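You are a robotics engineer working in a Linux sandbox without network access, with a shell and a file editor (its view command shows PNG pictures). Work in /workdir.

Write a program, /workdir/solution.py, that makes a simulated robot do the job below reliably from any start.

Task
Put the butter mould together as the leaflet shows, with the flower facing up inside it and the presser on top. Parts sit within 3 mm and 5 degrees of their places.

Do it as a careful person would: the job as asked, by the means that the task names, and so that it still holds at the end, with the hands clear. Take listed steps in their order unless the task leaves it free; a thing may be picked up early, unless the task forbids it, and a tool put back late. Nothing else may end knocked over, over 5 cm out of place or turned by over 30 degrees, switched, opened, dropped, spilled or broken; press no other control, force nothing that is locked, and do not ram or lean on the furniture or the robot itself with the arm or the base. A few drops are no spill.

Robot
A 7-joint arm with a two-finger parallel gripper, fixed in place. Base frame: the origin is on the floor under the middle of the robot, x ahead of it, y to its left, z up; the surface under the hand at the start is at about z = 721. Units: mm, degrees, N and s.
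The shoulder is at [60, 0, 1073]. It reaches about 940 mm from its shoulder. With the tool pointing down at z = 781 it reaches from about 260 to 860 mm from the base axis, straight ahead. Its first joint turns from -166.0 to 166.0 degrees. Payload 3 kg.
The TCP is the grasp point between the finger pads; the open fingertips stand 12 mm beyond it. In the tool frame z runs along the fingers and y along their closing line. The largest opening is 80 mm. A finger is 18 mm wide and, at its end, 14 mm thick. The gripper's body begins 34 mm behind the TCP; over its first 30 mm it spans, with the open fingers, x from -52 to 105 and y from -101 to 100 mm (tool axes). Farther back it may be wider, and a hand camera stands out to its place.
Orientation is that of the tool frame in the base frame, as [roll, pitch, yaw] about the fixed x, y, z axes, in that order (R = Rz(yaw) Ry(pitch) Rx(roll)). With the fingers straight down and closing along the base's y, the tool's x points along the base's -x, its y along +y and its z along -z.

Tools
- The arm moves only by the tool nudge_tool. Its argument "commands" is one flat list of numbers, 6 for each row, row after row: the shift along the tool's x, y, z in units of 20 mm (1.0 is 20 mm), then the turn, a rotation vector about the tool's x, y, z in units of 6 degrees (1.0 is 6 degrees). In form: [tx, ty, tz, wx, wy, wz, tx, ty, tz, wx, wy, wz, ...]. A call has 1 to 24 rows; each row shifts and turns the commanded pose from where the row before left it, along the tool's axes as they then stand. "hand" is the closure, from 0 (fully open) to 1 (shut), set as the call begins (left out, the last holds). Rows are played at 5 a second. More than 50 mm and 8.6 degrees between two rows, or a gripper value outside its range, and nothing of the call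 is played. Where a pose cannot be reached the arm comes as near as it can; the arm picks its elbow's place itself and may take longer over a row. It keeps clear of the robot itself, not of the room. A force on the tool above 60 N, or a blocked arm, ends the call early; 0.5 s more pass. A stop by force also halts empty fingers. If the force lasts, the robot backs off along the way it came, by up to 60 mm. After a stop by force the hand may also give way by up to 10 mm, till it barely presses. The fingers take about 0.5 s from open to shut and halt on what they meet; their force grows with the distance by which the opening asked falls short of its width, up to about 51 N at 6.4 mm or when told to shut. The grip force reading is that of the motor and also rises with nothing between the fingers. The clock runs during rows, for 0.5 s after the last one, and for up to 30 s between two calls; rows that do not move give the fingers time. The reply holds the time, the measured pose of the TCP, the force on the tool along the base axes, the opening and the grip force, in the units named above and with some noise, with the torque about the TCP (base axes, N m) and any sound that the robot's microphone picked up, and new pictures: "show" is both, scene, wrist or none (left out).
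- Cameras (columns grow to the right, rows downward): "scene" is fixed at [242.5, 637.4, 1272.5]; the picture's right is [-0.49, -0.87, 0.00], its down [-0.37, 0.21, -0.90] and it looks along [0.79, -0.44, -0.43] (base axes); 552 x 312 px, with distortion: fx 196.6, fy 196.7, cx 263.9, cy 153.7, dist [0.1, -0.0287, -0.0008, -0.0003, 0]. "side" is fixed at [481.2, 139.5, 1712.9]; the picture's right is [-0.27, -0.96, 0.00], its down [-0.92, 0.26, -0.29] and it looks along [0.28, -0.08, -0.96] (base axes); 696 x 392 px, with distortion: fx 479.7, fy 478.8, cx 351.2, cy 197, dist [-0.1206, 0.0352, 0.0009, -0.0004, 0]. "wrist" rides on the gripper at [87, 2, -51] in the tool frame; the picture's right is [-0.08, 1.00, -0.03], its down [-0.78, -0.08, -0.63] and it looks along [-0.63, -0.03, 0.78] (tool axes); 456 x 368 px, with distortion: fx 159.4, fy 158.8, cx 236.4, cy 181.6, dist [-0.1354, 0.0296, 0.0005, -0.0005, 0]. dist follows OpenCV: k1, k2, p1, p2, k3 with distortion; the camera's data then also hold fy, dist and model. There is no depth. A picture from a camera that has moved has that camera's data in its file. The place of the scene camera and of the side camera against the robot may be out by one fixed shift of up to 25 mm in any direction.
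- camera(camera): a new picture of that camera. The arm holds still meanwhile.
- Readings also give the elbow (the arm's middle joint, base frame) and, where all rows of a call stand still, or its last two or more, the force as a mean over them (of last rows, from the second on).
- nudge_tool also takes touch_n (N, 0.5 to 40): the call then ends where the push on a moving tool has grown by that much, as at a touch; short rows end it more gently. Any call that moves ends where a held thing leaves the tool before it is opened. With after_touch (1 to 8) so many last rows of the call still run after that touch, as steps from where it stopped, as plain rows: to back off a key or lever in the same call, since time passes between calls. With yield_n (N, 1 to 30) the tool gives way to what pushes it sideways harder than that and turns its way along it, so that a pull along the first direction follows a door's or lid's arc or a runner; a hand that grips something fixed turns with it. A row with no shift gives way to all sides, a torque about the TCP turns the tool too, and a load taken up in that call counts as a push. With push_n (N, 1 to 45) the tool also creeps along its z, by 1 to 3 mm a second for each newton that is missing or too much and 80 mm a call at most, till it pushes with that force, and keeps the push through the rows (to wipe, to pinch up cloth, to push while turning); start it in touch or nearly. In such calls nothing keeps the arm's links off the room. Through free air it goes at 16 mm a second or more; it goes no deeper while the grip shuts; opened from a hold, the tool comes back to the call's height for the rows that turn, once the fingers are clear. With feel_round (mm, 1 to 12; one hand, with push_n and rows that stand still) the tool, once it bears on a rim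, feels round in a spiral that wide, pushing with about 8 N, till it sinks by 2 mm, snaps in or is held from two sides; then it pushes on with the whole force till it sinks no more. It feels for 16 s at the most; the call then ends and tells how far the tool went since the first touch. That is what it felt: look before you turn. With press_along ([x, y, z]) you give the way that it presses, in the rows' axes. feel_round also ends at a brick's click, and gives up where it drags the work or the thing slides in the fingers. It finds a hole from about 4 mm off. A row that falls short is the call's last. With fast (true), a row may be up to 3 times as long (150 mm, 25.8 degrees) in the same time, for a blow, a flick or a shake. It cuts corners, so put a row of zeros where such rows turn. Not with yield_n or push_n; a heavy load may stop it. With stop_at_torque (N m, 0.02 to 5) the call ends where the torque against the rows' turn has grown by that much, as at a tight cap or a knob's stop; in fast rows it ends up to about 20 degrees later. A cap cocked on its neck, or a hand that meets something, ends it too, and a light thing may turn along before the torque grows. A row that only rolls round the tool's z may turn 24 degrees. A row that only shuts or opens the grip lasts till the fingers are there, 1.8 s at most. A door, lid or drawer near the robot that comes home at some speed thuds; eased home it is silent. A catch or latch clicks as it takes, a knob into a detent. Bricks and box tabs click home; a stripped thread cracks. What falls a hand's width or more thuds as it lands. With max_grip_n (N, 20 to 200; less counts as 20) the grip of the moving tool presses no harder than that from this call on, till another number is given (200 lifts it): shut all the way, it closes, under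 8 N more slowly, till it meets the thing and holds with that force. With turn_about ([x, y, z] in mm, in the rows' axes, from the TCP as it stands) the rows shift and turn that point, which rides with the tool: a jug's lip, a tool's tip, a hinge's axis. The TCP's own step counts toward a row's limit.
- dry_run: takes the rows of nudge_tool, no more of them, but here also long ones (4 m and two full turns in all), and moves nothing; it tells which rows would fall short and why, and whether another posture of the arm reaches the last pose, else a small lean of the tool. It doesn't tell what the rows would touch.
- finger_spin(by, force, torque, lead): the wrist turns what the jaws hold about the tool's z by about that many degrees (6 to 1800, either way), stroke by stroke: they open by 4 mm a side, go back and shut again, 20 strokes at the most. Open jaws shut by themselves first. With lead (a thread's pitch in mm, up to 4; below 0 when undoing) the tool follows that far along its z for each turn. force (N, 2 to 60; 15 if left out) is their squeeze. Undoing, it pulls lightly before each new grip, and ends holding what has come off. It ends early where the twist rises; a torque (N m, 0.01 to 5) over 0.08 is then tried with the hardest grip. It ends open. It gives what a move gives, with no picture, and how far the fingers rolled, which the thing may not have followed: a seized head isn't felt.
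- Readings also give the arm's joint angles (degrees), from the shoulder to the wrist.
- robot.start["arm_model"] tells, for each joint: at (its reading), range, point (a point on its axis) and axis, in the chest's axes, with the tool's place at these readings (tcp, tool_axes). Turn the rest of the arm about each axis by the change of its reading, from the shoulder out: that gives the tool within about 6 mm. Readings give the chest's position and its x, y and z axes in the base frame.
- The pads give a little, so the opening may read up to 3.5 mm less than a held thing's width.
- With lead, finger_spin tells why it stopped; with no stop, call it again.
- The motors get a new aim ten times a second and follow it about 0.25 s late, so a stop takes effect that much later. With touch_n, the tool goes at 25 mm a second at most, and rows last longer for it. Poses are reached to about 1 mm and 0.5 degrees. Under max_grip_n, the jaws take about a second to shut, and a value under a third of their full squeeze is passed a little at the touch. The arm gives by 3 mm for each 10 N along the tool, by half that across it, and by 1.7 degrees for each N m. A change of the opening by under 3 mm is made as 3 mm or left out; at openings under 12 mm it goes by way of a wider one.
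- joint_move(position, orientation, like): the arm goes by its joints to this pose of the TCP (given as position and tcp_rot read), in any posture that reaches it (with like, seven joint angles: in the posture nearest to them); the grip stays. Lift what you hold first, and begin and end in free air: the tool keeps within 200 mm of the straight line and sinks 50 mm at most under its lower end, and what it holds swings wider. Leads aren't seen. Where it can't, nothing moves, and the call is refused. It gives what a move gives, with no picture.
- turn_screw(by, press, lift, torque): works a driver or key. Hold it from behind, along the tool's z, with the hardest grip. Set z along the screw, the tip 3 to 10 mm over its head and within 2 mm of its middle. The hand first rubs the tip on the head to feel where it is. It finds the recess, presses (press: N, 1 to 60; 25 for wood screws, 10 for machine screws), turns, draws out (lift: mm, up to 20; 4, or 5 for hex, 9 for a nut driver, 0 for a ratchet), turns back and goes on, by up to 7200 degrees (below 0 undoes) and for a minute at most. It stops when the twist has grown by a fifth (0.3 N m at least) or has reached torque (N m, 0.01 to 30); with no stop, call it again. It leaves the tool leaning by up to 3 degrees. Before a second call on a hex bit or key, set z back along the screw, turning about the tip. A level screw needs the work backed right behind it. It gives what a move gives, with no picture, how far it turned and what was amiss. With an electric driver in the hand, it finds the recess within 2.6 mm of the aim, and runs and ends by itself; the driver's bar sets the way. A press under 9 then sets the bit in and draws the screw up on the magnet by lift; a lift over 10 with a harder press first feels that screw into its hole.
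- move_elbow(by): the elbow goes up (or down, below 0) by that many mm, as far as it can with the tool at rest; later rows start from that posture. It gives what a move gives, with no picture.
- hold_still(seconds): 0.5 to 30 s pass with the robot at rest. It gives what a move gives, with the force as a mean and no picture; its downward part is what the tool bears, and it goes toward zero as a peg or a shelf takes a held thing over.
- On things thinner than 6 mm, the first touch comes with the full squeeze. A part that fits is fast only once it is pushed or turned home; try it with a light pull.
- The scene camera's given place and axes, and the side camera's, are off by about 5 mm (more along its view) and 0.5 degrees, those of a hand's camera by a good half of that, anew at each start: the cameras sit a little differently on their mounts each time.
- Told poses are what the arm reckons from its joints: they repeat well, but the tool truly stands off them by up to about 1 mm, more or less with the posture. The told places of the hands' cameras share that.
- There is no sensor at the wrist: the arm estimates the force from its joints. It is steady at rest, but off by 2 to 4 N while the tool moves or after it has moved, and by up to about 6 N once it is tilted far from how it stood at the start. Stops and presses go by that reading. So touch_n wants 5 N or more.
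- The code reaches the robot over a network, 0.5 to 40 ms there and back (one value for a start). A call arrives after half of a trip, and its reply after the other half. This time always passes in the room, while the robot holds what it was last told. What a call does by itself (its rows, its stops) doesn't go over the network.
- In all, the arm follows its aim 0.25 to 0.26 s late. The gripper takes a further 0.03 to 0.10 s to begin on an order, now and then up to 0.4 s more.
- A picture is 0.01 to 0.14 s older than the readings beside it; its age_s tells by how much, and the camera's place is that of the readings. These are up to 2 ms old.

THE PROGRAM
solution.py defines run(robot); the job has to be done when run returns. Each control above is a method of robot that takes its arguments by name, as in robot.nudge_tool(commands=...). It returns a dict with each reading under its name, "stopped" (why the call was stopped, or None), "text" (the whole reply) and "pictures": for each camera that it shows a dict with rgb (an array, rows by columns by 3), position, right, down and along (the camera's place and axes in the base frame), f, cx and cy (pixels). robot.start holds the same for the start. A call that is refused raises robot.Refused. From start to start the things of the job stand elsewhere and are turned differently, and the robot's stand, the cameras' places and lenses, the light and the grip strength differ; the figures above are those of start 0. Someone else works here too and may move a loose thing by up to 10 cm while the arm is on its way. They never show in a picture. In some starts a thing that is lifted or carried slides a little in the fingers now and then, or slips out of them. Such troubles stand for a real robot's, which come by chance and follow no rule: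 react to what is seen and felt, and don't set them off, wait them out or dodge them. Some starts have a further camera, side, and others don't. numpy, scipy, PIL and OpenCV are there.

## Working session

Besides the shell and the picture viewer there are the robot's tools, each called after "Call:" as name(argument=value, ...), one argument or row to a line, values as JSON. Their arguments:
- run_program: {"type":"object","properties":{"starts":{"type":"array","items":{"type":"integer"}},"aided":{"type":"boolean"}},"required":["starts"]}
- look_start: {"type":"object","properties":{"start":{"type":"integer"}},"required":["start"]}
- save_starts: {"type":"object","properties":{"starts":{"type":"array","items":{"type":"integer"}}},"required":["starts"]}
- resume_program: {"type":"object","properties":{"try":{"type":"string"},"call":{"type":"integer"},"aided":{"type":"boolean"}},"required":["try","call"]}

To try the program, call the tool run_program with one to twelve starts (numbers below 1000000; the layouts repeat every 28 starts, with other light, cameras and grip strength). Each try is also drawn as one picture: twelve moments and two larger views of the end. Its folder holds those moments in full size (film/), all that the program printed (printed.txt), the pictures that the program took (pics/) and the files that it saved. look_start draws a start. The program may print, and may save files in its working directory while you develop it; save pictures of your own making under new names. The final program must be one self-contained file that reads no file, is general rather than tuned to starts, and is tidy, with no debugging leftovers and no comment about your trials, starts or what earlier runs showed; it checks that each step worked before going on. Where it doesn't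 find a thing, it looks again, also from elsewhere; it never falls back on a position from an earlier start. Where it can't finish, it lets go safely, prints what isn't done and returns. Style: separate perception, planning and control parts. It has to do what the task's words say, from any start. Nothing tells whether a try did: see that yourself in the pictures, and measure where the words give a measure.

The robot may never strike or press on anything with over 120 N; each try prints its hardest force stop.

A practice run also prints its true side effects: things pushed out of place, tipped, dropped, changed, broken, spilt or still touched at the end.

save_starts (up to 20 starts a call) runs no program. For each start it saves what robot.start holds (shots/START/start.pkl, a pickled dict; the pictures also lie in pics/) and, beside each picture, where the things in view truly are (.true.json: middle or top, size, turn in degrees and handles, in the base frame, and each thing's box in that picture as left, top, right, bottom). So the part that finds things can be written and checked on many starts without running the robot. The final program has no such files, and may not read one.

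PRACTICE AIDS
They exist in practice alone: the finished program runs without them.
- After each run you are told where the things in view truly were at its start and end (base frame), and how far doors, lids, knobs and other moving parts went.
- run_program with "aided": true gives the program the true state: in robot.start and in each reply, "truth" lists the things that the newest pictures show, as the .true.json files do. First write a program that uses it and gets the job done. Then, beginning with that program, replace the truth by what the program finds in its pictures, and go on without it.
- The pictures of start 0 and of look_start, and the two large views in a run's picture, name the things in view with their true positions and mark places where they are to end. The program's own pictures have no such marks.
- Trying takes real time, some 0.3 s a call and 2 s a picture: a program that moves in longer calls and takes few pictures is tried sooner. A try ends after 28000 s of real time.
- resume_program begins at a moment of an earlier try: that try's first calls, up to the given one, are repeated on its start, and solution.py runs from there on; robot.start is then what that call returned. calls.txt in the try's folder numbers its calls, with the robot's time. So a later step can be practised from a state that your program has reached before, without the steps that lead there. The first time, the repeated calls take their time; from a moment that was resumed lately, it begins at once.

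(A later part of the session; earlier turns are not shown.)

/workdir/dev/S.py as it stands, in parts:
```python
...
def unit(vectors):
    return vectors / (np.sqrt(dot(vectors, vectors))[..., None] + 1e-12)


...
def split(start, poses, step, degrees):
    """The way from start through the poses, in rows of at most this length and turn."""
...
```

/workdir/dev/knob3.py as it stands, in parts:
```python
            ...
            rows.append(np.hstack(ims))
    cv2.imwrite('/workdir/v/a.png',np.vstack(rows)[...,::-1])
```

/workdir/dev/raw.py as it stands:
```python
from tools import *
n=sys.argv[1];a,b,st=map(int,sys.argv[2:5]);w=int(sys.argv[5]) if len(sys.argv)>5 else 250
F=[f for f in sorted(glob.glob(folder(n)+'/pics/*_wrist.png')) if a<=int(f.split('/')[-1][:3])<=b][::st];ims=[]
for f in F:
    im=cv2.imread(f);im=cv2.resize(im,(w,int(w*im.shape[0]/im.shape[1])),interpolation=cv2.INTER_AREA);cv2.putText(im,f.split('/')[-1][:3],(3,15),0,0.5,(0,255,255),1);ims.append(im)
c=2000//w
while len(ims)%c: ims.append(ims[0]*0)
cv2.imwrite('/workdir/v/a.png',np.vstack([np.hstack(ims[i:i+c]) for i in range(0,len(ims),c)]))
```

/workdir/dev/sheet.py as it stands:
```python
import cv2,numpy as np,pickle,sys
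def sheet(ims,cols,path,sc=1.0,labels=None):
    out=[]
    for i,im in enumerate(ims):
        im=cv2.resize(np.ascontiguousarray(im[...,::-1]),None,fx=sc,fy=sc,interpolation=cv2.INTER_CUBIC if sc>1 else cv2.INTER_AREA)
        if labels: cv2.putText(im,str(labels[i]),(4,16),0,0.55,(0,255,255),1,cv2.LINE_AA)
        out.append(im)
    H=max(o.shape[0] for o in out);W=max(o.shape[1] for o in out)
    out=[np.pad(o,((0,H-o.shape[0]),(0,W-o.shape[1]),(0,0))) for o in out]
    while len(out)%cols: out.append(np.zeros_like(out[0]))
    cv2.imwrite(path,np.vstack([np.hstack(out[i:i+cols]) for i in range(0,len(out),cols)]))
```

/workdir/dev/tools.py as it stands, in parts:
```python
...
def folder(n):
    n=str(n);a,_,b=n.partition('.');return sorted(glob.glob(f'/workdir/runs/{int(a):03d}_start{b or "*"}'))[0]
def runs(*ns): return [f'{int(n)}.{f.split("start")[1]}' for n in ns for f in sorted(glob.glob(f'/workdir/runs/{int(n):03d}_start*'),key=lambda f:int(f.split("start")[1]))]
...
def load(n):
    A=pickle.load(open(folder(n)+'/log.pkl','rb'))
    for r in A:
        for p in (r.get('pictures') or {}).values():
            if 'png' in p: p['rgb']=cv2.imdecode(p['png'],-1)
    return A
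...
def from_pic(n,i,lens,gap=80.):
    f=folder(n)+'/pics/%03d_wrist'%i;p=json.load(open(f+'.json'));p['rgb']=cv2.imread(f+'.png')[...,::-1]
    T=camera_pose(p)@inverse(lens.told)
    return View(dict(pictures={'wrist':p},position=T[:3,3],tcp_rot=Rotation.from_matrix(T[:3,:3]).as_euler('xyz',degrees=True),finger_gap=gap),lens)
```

Call:
run_program(
  starts=[224,225,226,227,228,229,230,231,232,233,234,235],
)

```text
start 224: the program ran to its end; ended at 298 s after 121 calls; force stops 0; side effects: none; picture: runs/033_start224/film.png
truly, at the start (base frame, mm): mould board middle [689.0, 40.0, 731.0], turned -72.0 degrees; mould side middle [745.0, 292.0, 758.0], turned 145.0 degrees; mould end middle [833.0, -127.0, 753.0], turned 82.0 degrees; mould yoke middle [574.0, -147.0, 741.0], turned -100.0 degrees; mould side middle [777.0, 339.0, 758.0], turned -35.0 degrees; mould end middle [825.0, -183.0, 753.0], turned 82.0 degrees; mould yoke middle [731.0, -135.0, 741.0], turned 157.0 degrees; flower plate middle [813.0, 147.0, 728.0], turned 172.0 degrees; butter presser middle [888.0, 10.0, 759.0], turned 82.0 degrees; short drying stand middle [829.0, -155.0, 729.0], turned -98.0 degrees
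truly, at the end (base frame, mm): mould board middle [689.0, 43.0, 731.0], turned -72.0 degrees; mould side middle [661.0, 34.0, 763.0], turned -72.0 degrees; mould end middle [705.0, -6.0, 768.0], turned 108.0 degrees; mould yoke middle [711.0, -24.0, 788.0], turned -72.0 degrees; mould side middle [716.0, 52.0, 763.0], turned 108.0 degrees; mould end middle [672.0, 92.0, 768.0], turned -71.0 degrees; mould yoke middle [667.0, 110.0, 788.0], turned 108.0 degrees; flower plate middle [689.0, 43.0, 749.0], turned 108.0 degrees; butter presser middle [689.0, 43.0, 795.0], turned -70.0 degrees; short drying stand middle [829.0, -155.0, 729.0], turned -98.0 degrees; long drying stand middle [761.0, 315.0, 729.0], turned -35.0 degrees; butter mould leaflet middle [1042.0, 40.0, 850.0], turned -87.0 degrees

start 225: the program ran to its end; ended at 281 s after 113 calls; force stops 0; side effects: none; picture: runs/033_start225/film.png
truly, at the start (base frame, mm): mould board middle [673.0, 125.0, 722.0], turned -104.0 degrees; mould side middle [726.0, 275.0, 748.0], turned 163.0 degrees; mould end middle [698.0, -113.0, 743.0], turned 104.0 degrees; mould yoke middle [733.0, -261.0, 731.0], turned 100.0 degrees; mould side middle [743.0, 329.0, 748.0], turned -17.0 degrees; mould end middle [711.0, -168.0, 743.0], turned 104.0 degrees; mould yoke middle [531.0, -57.0, 731.0], turned -21.0 degrees; flower plate middle [531.0, 126.0, 719.0], turned 82.0 degrees; butter presser middle [861.0, 182.0, 750.0], turned 162.0 degrees; short drying stand middle [704.0, -140.0, 720.0], turned -76.0 degrees; stoneware butter crock middle [738.0, -441.0, 759.0], turned -95.0 degrees
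truly, at the end (base frame, mm): mould board middle [673.0, 125.0, 722.0], turned -104.0 degrees; mould side middle [645.0, 132.0, 753.0], turned -104.0 degrees; mould end middle [660.0, 75.0, 758.0], turned 76.0 degrees; mould yoke middle [690.0, 193.0, 778.0], turned -104.0 degrees; mould side middle [701.0, 118.0, 753.0], turned 76.0 degrees; mould end middle [685.0, 175.0, 758.0], turned 76.0 degrees; mould yoke middle [656.0, 57.0, 778.0], turned -104.0 degrees; flower plate middle [672.0, 125.0, 739.0], turned 76.0 degrees; butter presser middle [672.0, 125.0, 785.0], turned -104.0 degrees; long drying stand middle [735.0, 303.0, 720.0], turned -17.0 degrees; short drying stand middle [704.0, -139.0, 720.0], turned -76.0 degrees; butter mould leaflet middle [1036.0, 141.0, 846.0], turned -94.0 degrees

start 226: the program ran to its end; ended at 340 s after 137 calls; force stops 0; side effects: none; picture: runs/033_start226/film.png
truly, at the start (base frame, mm): mould board middle [665.0, 139.0, 735.0], turned -80.0 degrees; mould side middle [729.0, 334.0, 761.0], turned -167.0 degrees; mould end middle [835.0, -54.0, 757.0], turned 91.0 degrees; mould yoke middle [827.0, 212.0, 745.0], turned 167.0 degrees; mould side middle [717.0, 388.0, 761.0], turned 13.0 degrees; mould end middle [836.0, -110.0, 757.0], turned 91.0 degrees; mould yoke middle [687.0, -36.0, 745.0], turned -176.0 degrees; flower plate middle [889.0, 164.0, 733.0], turned 111.0 degrees; butter presser middle [820.0, 65.0, 763.0], turned 84.0 degrees
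truly, at the end (base frame, mm): mould board middle [664.0, 139.0, 735.0], turned -80.0 degrees; mould side middle [636.0, 134.0, 767.0], turned -80.0 degrees; mould end middle [655.0, 189.0, 771.0], turned -80.0 degrees; mould yoke middle [653.0, 208.0, 791.0], turned -80.0 degrees; mould side middle [693.0, 145.0, 767.0], turned 100.0 degrees; mould end middle [673.0, 89.0, 771.0], turned -80.0 degrees; mould yoke middle [676.0, 71.0, 791.0], turned 100.0 degrees; flower plate middle [664.0, 138.0, 753.0], turned -80.0 degrees; butter presser middle [665.0, 139.0, 798.0], turned -80.0 degrees; short drying stand middle [836.0, -82.0, 733.0], turned -90.0 degrees; long drying stand middle [723.0, 361.0, 733.0], turned 13.0 degrees; butter mould leaflet middle [1070.0, 77.0, 856.0], turned -87.0 degrees

start 227: the program ran to its end; ended at 365 s after 140 calls; force stops 0; side effects: none; picture: runs/033_start227/film.png
truly, at the start (base frame, mm): mould board middle [573.0, 88.0, 738.0], turned -172.0 degrees; mould side middle [655.0, 250.0, 764.0], turned 176.0 degrees; mould end middle [822.0, -75.0, 760.0], turned 125.0 degrees; mould yoke middle [706.0, -38.0, 747.0], turned -79.0 degrees; mould side middle [659.0, 307.0, 764.0], turned -4.0 degrees; mould end middle [855.0, -121.0, 760.0], turned 126.0 degrees; mould yoke middle [498.0, -101.0, 747.0], turned 87.0 degrees; flower plate middle [847.0, 247.0, 735.0], turned 144.0 degrees; butter presser middle [859.0, 84.0, 766.0], turned 175.0 degrees; long drying stand middle [657.0, 278.0, 736.0], turned -4.0 degrees
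truly, at the end (base frame, mm): mould board middle [573.0, 88.0, 738.0], turned -173.0 degrees; mould side middle [569.0, 118.0, 770.0], turned -173.0 degrees; mould end middle [625.0, 96.0, 775.0], turned -173.0 degrees; mould yoke middle [502.0, 80.0, 795.0], turned 7.0 degrees; mould side middle [577.0, 59.0, 770.0], turned 7.0 degrees; mould end middle [521.0, 82.0, 775.0], turned -173.0 degrees; mould yoke middle [644.0, 97.0, 795.0], turned 7.0 degrees; flower plate middle [573.0, 89.0, 756.0], turned 7.0 degrees; butter presser middle [572.0, 89.0, 802.0], turned 7.0 degrees; long drying stand middle [657.0, 279.0, 736.0], turned -4.0 degrees; short drying stand middle [837.0, -97.0, 736.0], turned -55.0 degrees
Looking again: the plate has slipped out of the fingers.
Looking again: the yoke has slipped out of the fingers.

start 228: the program ran to its end; ended at 288 s after 114 calls; force stops 0; side effects: none; picture: runs/033_start228/film.png
truly, at the start (base frame, mm): mould board middle [715.0, 89.0, 722.0], turned -68.0 degrees; mould side middle [649.0, 287.0, 748.0], turned -156.0 degrees; mould end middle [811.0, -78.0, 743.0], turned 95.0 degrees; mould yoke middle [841.0, 246.0, 731.0], turned -108.0 degrees; mould side middle [626.0, 338.0, 748.0], turned 24.0 degrees; mould end middle [815.0, -134.0, 743.0], turned 95.0 degrees; mould yoke middle [543.0, 77.0, 731.0], turned -27.0 degrees; flower plate middle [862.0, 88.0, 719.0], turned 7.0 degrees; butter presser middle [594.0, -184.0, 749.0], turned -60.0 degrees; long drying stand middle [637.0, 313.0, 720.0], turned 24.0 degrees
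truly, at the end (base frame, mm): mould board middle [716.0, 90.0, 722.0], turned -67.0 degrees; mould side middle [689.0, 79.0, 753.0], turned -68.0 degrees; mould end middle [736.0, 43.0, 758.0], turned 113.0 degrees; mould yoke middle [689.0, 154.0, 777.0], turned 113.0 degrees; mould side middle [742.0, 101.0, 753.0], turned 113.0 degrees; mould end middle [696.0, 138.0, 758.0], turned 113.0 degrees; mould yoke middle [743.0, 26.0, 777.0], turned -67.0 degrees; flower plate middle [716.0, 89.0, 739.0], turned 113.0 degrees; butter presser middle [717.0, 90.0, 785.0], turned 113.0 degrees; short drying stand middle [813.0, -105.0, 720.0], turned -85.0 degrees; butter mould leaflet middle [1032.0, 143.0, 854.0], turned -86.0 degrees; long drying stand middle [637.0, 313.0, 720.0], turned 24.0 degrees; stoneware butter crock middle [1040.0, -241.0, 775.0], turned -43.0 degrees

start 229: the program ran to its end; ended at 314 s after 126 calls; force stops 0; side effects: none; picture: runs/033_start229/film.png
truly, at the start (base frame, mm): mould board middle [559.0, -49.0, 724.0], turned 166.0 degrees; mould side middle [581.0, 167.0, 750.0], turned 180.0 degrees; mould end middle [752.0, -163.0, 746.0], turned 78.0 degrees; mould yoke middle [773.0, 43.0, 733.0], turned -81.0 degrees; mould side middle [581.0, 224.0, 750.0], turned 0.0 degrees; mould end middle [739.0, -219.0, 746.0], turned 78.0 degrees; mould yoke middle [823.0, -173.0, 733.0], turned 8.0 degrees; flower plate middle [778.0, 303.0, 721.0], turned -156.0 degrees; butter presser middle [730.0, -350.0, 752.0], turned -139.0 degrees; short drying stand middle [745.0, -191.0, 722.0], turned -102.0 degrees
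truly, at the end (base frame, mm): mould board middle [559.0, -49.0, 724.0], turned 166.0 degrees; mould side middle [567.0, -20.0, 756.0], turned 166.0 degrees; mould end middle [611.0, -61.0, 761.0], turned 166.0 degrees; mould yoke middle [629.0, -66.0, 781.0], turned -14.0 degrees; mould side middle [552.0, -78.0, 756.0], turned -14.0 degrees; mould end middle [509.0, -36.0, 761.0], turned 166.0 degrees; mould yoke middle [491.0, -31.0, 781.0], turned -14.0 degrees; flower plate middle [560.0, -48.0, 742.0], turned -14.0 degrees; butter presser middle [561.0, -49.0, 789.0], turned -14.0 degrees; short drying stand middle [746.0, -190.0, 722.0], turned -102.0 degrees; long drying stand middle [581.0, 195.0, 722.0], turned 0.0 degrees; butter mould leaflet middle [985.0, -53.0, 838.0], turned -90.0 degrees; stoneware butter crock middle [671.0, -536.0, 763.0], turned -86.0 degrees
Looking again: the side has slipped out of the fingers.

start 230: the program ran to its end; ended at 349 s after 133 calls; force stops 0; side effects: none; picture: runs/033_start230/film.png
truly, at the start (base frame, mm): mould board middle [555.0, 349.0, 740.0], turned -158.0 degrees; mould side middle [609.0, 541.0, 767.0], turned -137.0 degrees; mould end middle [816.0, 214.0, 762.0], turned 69.0 degrees; mould yoke middle [589.0, 222.0, 749.0], turned -92.0 degrees; mould side middle [569.0, 584.0, 767.0], turned 43.0 degrees; mould end middle [796.0, 159.0, 762.0], turned 69.0 degrees; mould yoke middle [530.0, 156.0, 749.0], turned 84.0 degrees; flower plate middle [827.0, 426.0, 737.0], turned -108.0 degrees; butter presser middle [753.0, 326.0, 769.0], turned 86.0 degrees
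truly, at the end (base frame, mm): mould board middle [486.0, 320.0, 740.0], turned -158.0 degrees; mould side middle [498.0, 292.0, 773.0], turned 22.0 degrees; mould end middle [437.0, 299.0, 778.0], turned 22.0 degrees; mould yoke middle [418.0, 292.0, 799.0], turned 23.0 degrees; mould side middle [474.0, 348.0, 773.0], turned -157.0 degrees; mould end middle [536.0, 340.0, 778.0], turned 23.0 degrees; mould yoke middle [554.0, 348.0, 799.0], turned -157.0 degrees; flower plate middle [487.0, 321.0, 758.0], turned 22.0 degrees; butter presser middle [487.0, 320.0, 806.0], turned 23.0 degrees; short drying stand middle [806.0, 187.0, 738.0], turned -111.0 degrees; long drying stand middle [589.0, 562.0, 738.0], turned 43.0 degrees; stoneware butter crock middle [658.0, -140.0, 776.0], turned -115.0 degrees
Looking again: the board is not where it was.

start 231: the program ran to its end; ended at 572 s after 233 calls; force stops 0; side effects: none; picture: runs/033_start231/film.png
truly, at the start (base frame, mm): mould board middle [502.0, 413.0, 734.0], turned -31.0 degrees; mould side middle [419.0, 661.0, 760.0], turned -111.0 degrees; mould end middle [749.0, 447.0, 755.0], turned 115.0 degrees; mould yoke middle [661.0, 171.0, 743.0], turned 153.0 degrees; mould side middle [367.0, 681.0, 760.0], turned 69.0 degrees; mould end middle [773.0, 397.0, 755.0], turned 116.0 degrees; mould yoke middle [464.0, 204.0, 743.0], turned -154.0 degrees; flower plate middle [548.0, 594.0, 731.0], turned -57.0 degrees; butter presser middle [654.0, 511.0, 761.0], turned 55.0 degrees
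truly, at the end (base frame, mm): mould board middle [501.0, 413.0, 734.0], turned -32.0 degrees; mould side middle [486.0, 389.0, 765.0], turned -32.0 degrees; mould end middle [545.0, 386.0, 770.0], turned -32.0 degrees; mould yoke middle [560.0, 377.0, 789.0], turned 149.0 degrees; mould side middle [516.0, 438.0, 765.0], turned 148.0 degrees; mould end middle [458.0, 440.0, 770.0], turned -32.0 degrees; mould yoke middle [442.0, 449.0, 789.0], turned -32.0 degrees; flower plate middle [502.0, 413.0, 751.0], turned -32.0 degrees; butter presser middle [500.0, 414.0, 797.0], turned 148.0 degrees; short drying stand middle [761.0, 421.0, 732.0], turned -64.0 degrees; long drying stand middle [393.0, 671.0, 732.0], turned 69.0 degrees; butter mould leaflet middle [751.0, 705.0, 867.0], turned -52.0 degrees
Looking again: the yoke has slipped out of the fingers.
Looking again: the yoke has slipped out of the fingers.
Looking again: the yoke has slipped out of the fingers.
Looking again: the yoke is not where it was.

start 232: the program ran to its end; ended at 313 s after 125 calls; force stops 0; side effects: none; picture: runs/033_start232/film.png
truly, at the start (base frame, mm): mould board middle [474.0, 382.0, 739.0], turned -80.0 degrees; mould side middle [471.0, 625.0, 767.0], turned -138.0 degrees; mould end middle [731.0, 359.0, 762.0], turned 152.0 degrees; mould yoke middle [791.0, 153.0, 749.0], turned -49.0 degrees; mould side middle [432.0, 669.0, 767.0], turned 42.0 degrees; mould end middle [782.0, 332.0, 762.0], turned 152.0 degrees; mould yoke middle [717.0, 201.0, 749.0], turned 110.0 degrees; flower plate middle [627.0, 590.0, 736.0], turned 65.0 degrees; butter presser middle [763.0, 519.0, 769.0], turned 91.0 degrees
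truly, at the end (base frame, mm): mould board middle [475.0, 381.0, 739.0], turned -80.0 degrees; mould side middle [505.0, 386.0, 772.0], turned 100.0 degrees; mould end middle [465.0, 434.0, 777.0], turned -80.0 degrees; mould yoke middle [489.0, 309.0, 798.0], turned 101.0 degrees; mould side middle [445.0, 375.0, 772.0], turned -80.0 degrees; mould end middle [485.0, 328.0, 777.0], turned -80.0 degrees; mould yoke middle [462.0, 453.0, 798.0], turned -80.0 degrees; flower plate middle [475.0, 381.0, 758.0], turned 100.0 degrees; butter presser middle [474.0, 382.0, 806.0], turned -80.0 degrees; long drying stand middle [452.0, 647.0, 737.0], turned 42.0 degrees; short drying stand middle [756.0, 346.0, 737.0], turned -28.0 degrees

start 233: the program ran to its end; ended at 291 s after 116 calls; force stops 0; side effects: none; picture: runs/033_start233/film.png
truly, at the start (base frame, mm): mould board middle [497.0, 539.0, 738.0], turned 2.0 degrees; mould side middle [400.0, 661.0, 766.0], turned -147.0 degrees; mould end middle [685.0, 494.0, 761.0], turned 115.0 degrees; mould yoke middle [570.0, 325.0, 748.0], turned 173.0 degrees; mould side middle [367.0, 711.0, 766.0], turned 33.0 degrees; mould end middle [710.0, 440.0, 761.0], turned 115.0 degrees; mould yoke middle [799.0, 305.0, 748.0], turned 61.0 degrees; flower plate middle [224.0, 751.0, 735.0], turned -20.0 degrees; butter presser middle [576.0, 208.0, 768.0], turned 40.0 degrees
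truly, at the end (base frame, mm): mould board middle [497.0, 539.0, 738.0], turned 2.0 degrees; mould side middle [496.0, 570.0, 772.0], turned -178.0 degrees; mould end middle [442.0, 537.0, 777.0], turned 2.0 degrees; mould yoke middle [422.0, 537.0, 798.0], turned -178.0 degrees; mould side middle [498.0, 508.0, 772.0], turned 2.0 degrees; mould end middle [552.0, 541.0, 777.0], turned -178.0 degrees; mould yoke middle [571.0, 542.0, 798.0], turned -178.0 degrees; flower plate middle [497.0, 539.0, 757.0], turned 2.0 degrees; butter presser middle [498.0, 539.0, 806.0], turned -178.0 degrees; long drying stand middle [384.0, 686.0, 736.0], turned 33.0 degrees; short drying stand middle [698.0, 467.0, 736.0], turned -65.0 degrees; butter mould leaflet middle [718.0, 809.0, 857.0], turned -49.0 degrees

start 234: the program ran to its end; ended at 294 s after 119 calls; force stops 0; side effects: none; picture: runs/033_start234/film.png
truly, at the start (base frame, mm): mould board middle [570.0, 112.0, 733.0], turned -170.0 degrees; mould side middle [617.0, 307.0, 760.0], turned -177.0 degrees; mould end middle [754.0, -37.0, 755.0], turned 114.0 degrees; mould yoke middle [587.0, -53.0, 742.0], turned -174.0 degrees; mould side middle [614.0, 365.0, 760.0], turned 3.0 degrees; mould end middle [777.0, -90.0, 755.0], turned 114.0 degrees; mould yoke middle [836.0, 34.0, 742.0], turned -167.0 degrees; flower plate middle [756.0, 180.0, 730.0], turned -135.0 degrees; butter presser middle [755.0, 77.0, 762.0], turned -178.0 degrees
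truly, at the end (base frame, mm): mould board middle [570.0, 111.0, 733.0], turned -170.0 degrees; mould side middle [564.0, 141.0, 765.0], turned -169.0 degrees; mould end middle [622.0, 121.0, 770.0], turned -169.0 degrees; mould yoke middle [640.0, 124.0, 790.0], turned 11.0 degrees; mould side middle [575.0, 82.0, 765.0], turned 10.0 degrees; mould end middle [517.0, 101.0, 770.0], turned -169.0 degrees; mould yoke middle [498.0, 99.0, 790.0], turned 11.0 degrees; flower plate middle [571.0, 111.0, 751.0], turned -169.0 degrees; butter presser middle [569.0, 111.0, 798.0], turned -169.0 degrees; short drying stand middle [765.0, -62.0, 731.0], turned -66.0 degrees; long drying stand middle [615.0, 334.0, 731.0], turned 3.0 degrees; butter mould leaflet middle [969.0, 181.0, 845.0], turned -90.0 degrees

start 235: the program ran to its end; ended at 275 s after 114 calls; force stops 0; side effects: none; picture: runs/033_start235/film.png
truly, at the start (base frame, mm): mould board middle [570.0, 167.0, 732.0], turned 116.0 degrees; mould side middle [673.0, 385.0, 759.0], turned 173.0 degrees; mould end middle [681.0, -17.0, 754.0], turned 121.0 degrees; mould yoke middle [734.0, 270.0, 742.0], turned 137.0 degrees; mould side middle [680.0, 443.0, 759.0], turned -7.0 degrees; mould end middle [712.0, -67.0, 754.0], turned 121.0 degrees; mould yoke middle [559.0, -102.0, 742.0], turned 47.0 degrees; flower plate middle [829.0, 254.0, 729.0], turned -105.0 degrees; butter presser middle [771.0, 72.0, 761.0], turned -35.0 degrees; short drying stand middle [696.0, -42.0, 730.0], turned -59.0 degrees
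truly, at the end (base frame, mm): mould board middle [570.0, 167.0, 732.0], turned 115.0 degrees; mould side middle [597.0, 180.0, 765.0], turned 115.0 degrees; mould end middle [547.0, 216.0, 770.0], turned 115.0 degrees; mould yoke middle [602.0, 102.0, 790.0], turned 116.0 degrees; mould side middle [543.0, 155.0, 765.0], turned -64.0 degrees; mould end middle [593.0, 120.0, 770.0], turned 115.0 degrees; mould yoke middle [539.0, 234.0, 790.0], turned 115.0 degrees; flower plate middle [571.0, 167.0, 750.0], turned -65.0 degrees; butter presser middle [570.0, 168.0, 798.0], turned -64.0 degrees; long drying stand middle [676.0, 412.0, 730.0], turned -8.0 degrees; short drying stand middle [696.0, -42.0, 730.0], turned -59.0 degrees; butter mould leaflet middle [986.0, 172.0, 858.0], turned -88.0 degrees
```

```bash
cd /workdir/dev; cat end.py; python3 end.py <<'E'
224|689 43 731 -72|661 34 763 -72|705 -6 768 108|711 -24 788 -72|716 52 763 108|672 92 768 -71|667 110 788 108|689 43 749 108|689 43 795 -70
225|673 125 722 -104|645 132 753 -104|660 75 758 76|690 193 778 -104|701 118 753 76|685 175 758 76|656 57 778 -104|672 125 739 76|672 125 785 -104
226|664 139 735 -80|636 134 767 -80|655 189 771 -80|653 208 791 -80|693 145 767 100|673 89 771 -80|676 71 791 100|664 138 753 -80|665 139 798 -80
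227|573 88 738 -173|569 118 770 -173|625 96 775 -173|502 80 795 7|577 59 770 7|521 82 775 -173|644 97 795 7|573 89 756 7|572 89 802 7
228|716 90 722 -67|689 79 753 -68|736 43 758 113|689 154 777 113|742 101 753 113|696 138 758 113|743 26 777 -67|716 89 739 113|717 90 785 113
229|559 -49 724 166|567 -20 756 166|611 -61 761 166|629 -66 781 -14|552 -78 756 -14|509 -36 761 166|491 -31 781 -14|560 -48 742 -14|561 -49 789 -14
230|486 320 740 -158|498 292 773 22|437 299 778 22|418 292 799 23|474 348 773 -157|536 340 778 23|554 348 799 -157|487 321 758 22|487 320 806 23
231|501 413 734 -32|486 389 765 -32|545 386 770 -32|560 377 789 149|516 438 765 148|458 440 770 -32|442 449 789 -32|502 413 751 -32|500 414 797 148
232|475 381 739 -80|505 386 772 100|465 434 777 -80|489 309 798 101|445 375 772 -80|485 328 777 -80|462 453 798 -80|475 381 758 100|474 382 806 -80
233|497 539 738 2|496 570 772 -178|442 537 777 2|422 537 798 -178|498 508 772 2|552 541 777 -178|571 542 798 -178|497 539 757 2|498 539 806 -178
234|570 111 733 -170|564 141 765 -169|622 121 770 -169|640 124 790 11|575 82 765 10|517 101 770 -169|498 99 790 11|571 111 751 -169|569 111 798 -169
235|570 167 732 115|597 180 765 115|547 216 770 115|602 102 790 116|543 155 765 -64|593 120 770 115|539 234 790 115|571 167 750 -65|570 168 798 -64
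E
cat > fl.py <<'E'
from tools import *
rows=[]
for n in runs(sys.argv[1]):
    F=sorted(glob.glob(folder(n)+'/pics/*_wrist.png'));ims=[cv2.resize(cv2.imread(F[i]),(320,258),interpolation=cv2.INTER_AREA) for i in (-7,-2)]
    cv2.putText(ims[0],n,(3,18),0,0.6,(0,255,255),2);rows.append(np.hstack(ims))
cv2.imwrite('/workdir/v/a.png',np.vstack([np.hstack(rows[i:i+3]) for i in range(0,12,3)]))
E
python3 fl.py 33
```

```text
# stdin: lines "start|bx by bz yaw|side|end|yoke|side|end|yoke|plate|presser"
import sys,numpy as np
for l in sys.stdin:
    if not l.strip(): continue
    n,*f=l.split('|');f=[np.array(x.split(),float) for x in f];b=f[0];a=np.radians(b[3]);R=np.array([[np.cos(a),np.sin(a),0],[-np.sin(a),np.cos(a),0],[0,0,1]])
    K=['side','end','yoke']*2+['plate','presser'];S=dict(side=(0,31,34),end=(55,0,39),yoke=(75,0,60),plate=(0,0,19),presser=(0,0,68))
    P=[R@(x[:3]-b[:3]) for x in f[1:]];N=np.array([S[k] for k in K],float);s=(np.abs(P)*N).sum()/(N*N).sum()
    d=np.linalg.norm(np.abs(P)-N*s,axis=1);w=lambda y:(y+180)%360-180
    y=[w(x[3]-b[3]+(180 if p[1]>0 else 0)) if k=='side' else w(2*(x[3]-b[3]))/2 for x,p,k in zip(f[1:],P,K)]
    print(n,'size %.3f'%s,'worst %.1f mm (%s)'%(d.max(),K[d.argmax()]),'yaw',np.abs(y).max())
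224 size 0.943 worst 1.1 mm (end) yaw 2.0
225 size 0.931 worst 1.2 mm (plate) yaw 0.0
226 size 0.929 worst 1.3 mm (side) yaw 0.0
227 size 0.950 worst 1.6 mm (end) yaw 0.0
228 size 0.925 worst 1.2 mm (end) yaw 1.0
229 size 0.951 worst 2.0 mm (presser) yaw 0.0
230 size 0.977 worst 1.5 mm (plate) yaw 1.0
231 size 0.922 worst 1.4 mm (presser) yaw 1.0
232 size 0.980 worst 1.5 mm (presser) yaw 1.0
233 size 0.998 worst 1.0 mm (presser) yaw 0.0
234 size 0.958 worst 1.4 mm (end) yaw 1.0
235 size 0.970 worst 1.6 mm (yoke) yaw 1.0
```

View /workdir/v/a.png

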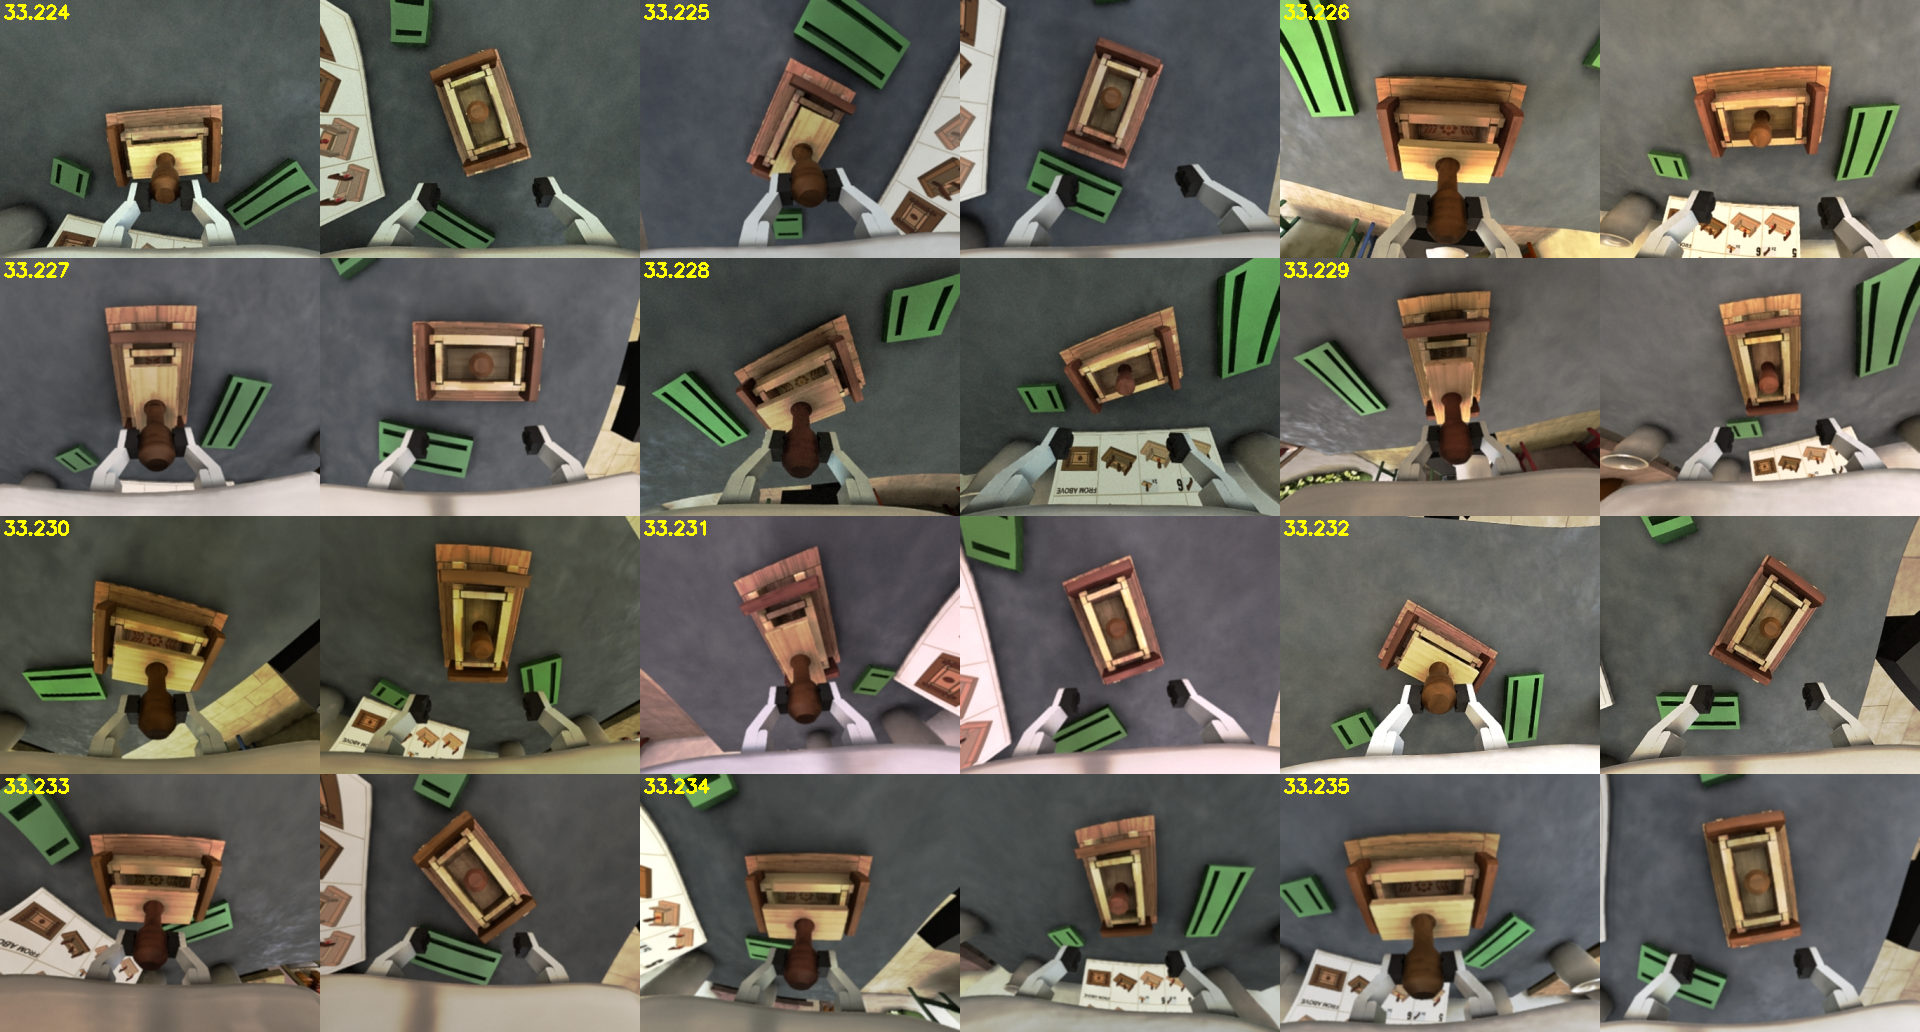

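```bash
cd /workdir/dev; cat > fl2.py <<'E'
# args: RUN start:x,y,z ... ; shows for each the three late pictures that look most steeply onto the plate
from tools import *
rows=[]
for a in sys.argv[2:]:
    s,p=a.split(':');p=np.array(p.split(','),float);n=f'{sys.argv[1]}.{s}'
    F=sorted(glob.glob(folder(n)+'/pics/*_wrist.png'));F=F[-32:-7];C=[]
    for f in F:
        j=json.load(open(f[:-3]+'json'));d=p-j['position'];c=np.array([d@j['right'],d@j['down'],d@j['along']])
        u=c[:2]/c[2];
        if c[2]>0 and np.abs(u).max()<0.8: C.append((unit(d)[2],f,u*j['f']+(j['cx'],j['cy']),j['f']/np.linalg.norm(d)))
    ims=[cv2.resize(cv2.getRectSubPix(cv2.imread(f),(int(220*k),)*2,tuple(map(float,c))),(210,210),interpolation=cv2.INTER_CUBIC) for _,f,c,k in sorted(C,key=lambda c:c[0])[:3]]
    cv2.putText(ims[0],n,(3,18),0,0.6,(0,255,255),2);rows.append(np.hstack(ims))
while len(rows)%3: rows.append(rows[0]*0)
cv2.imwrite('/workdir/v/a.png',np.vstack([np.hstack(rows[i:i+3]) for i in range(0,len(rows),3)]))
E
python3 fl2.py 33 224:689,43,757 225:672,125,747 227:573,89,764 229:560,-48,750 231:502,413,759 232:475,381,766
```

```text
(no output)
```

View /workdir/v/a.png

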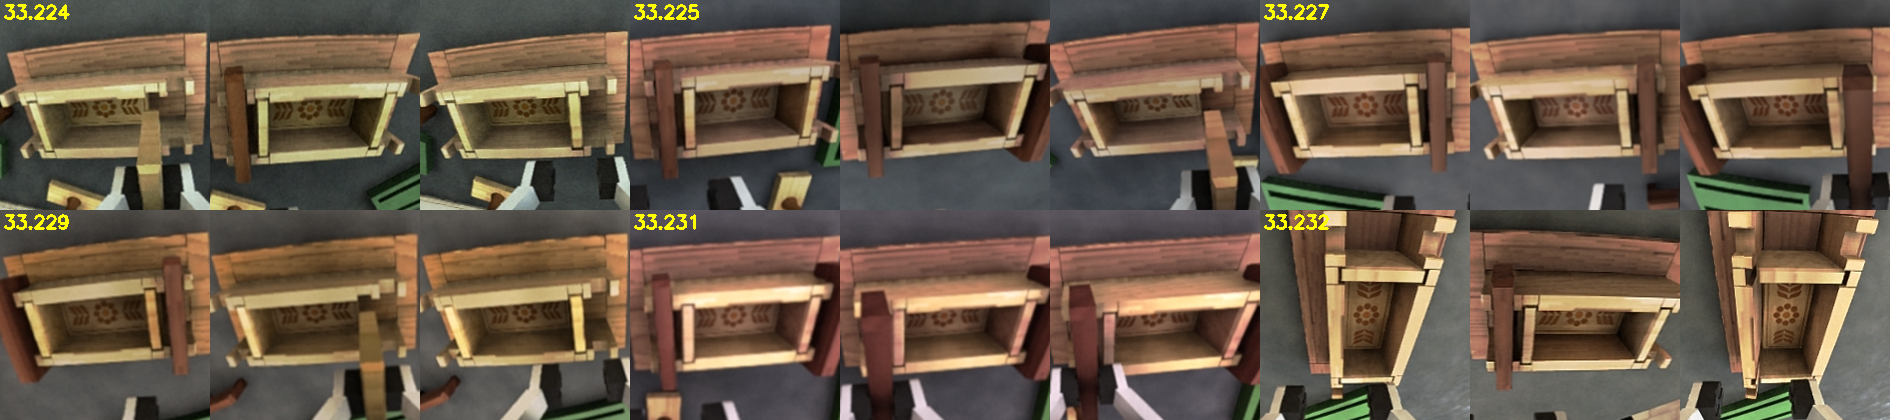

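```bash
cd /workdir/dev; python3 raw.py 33.231 105 270 1 166; md5sum ../solution.py
```

```text
3bb6556cc52c8928faa063fd94326611  ../solution.py
```

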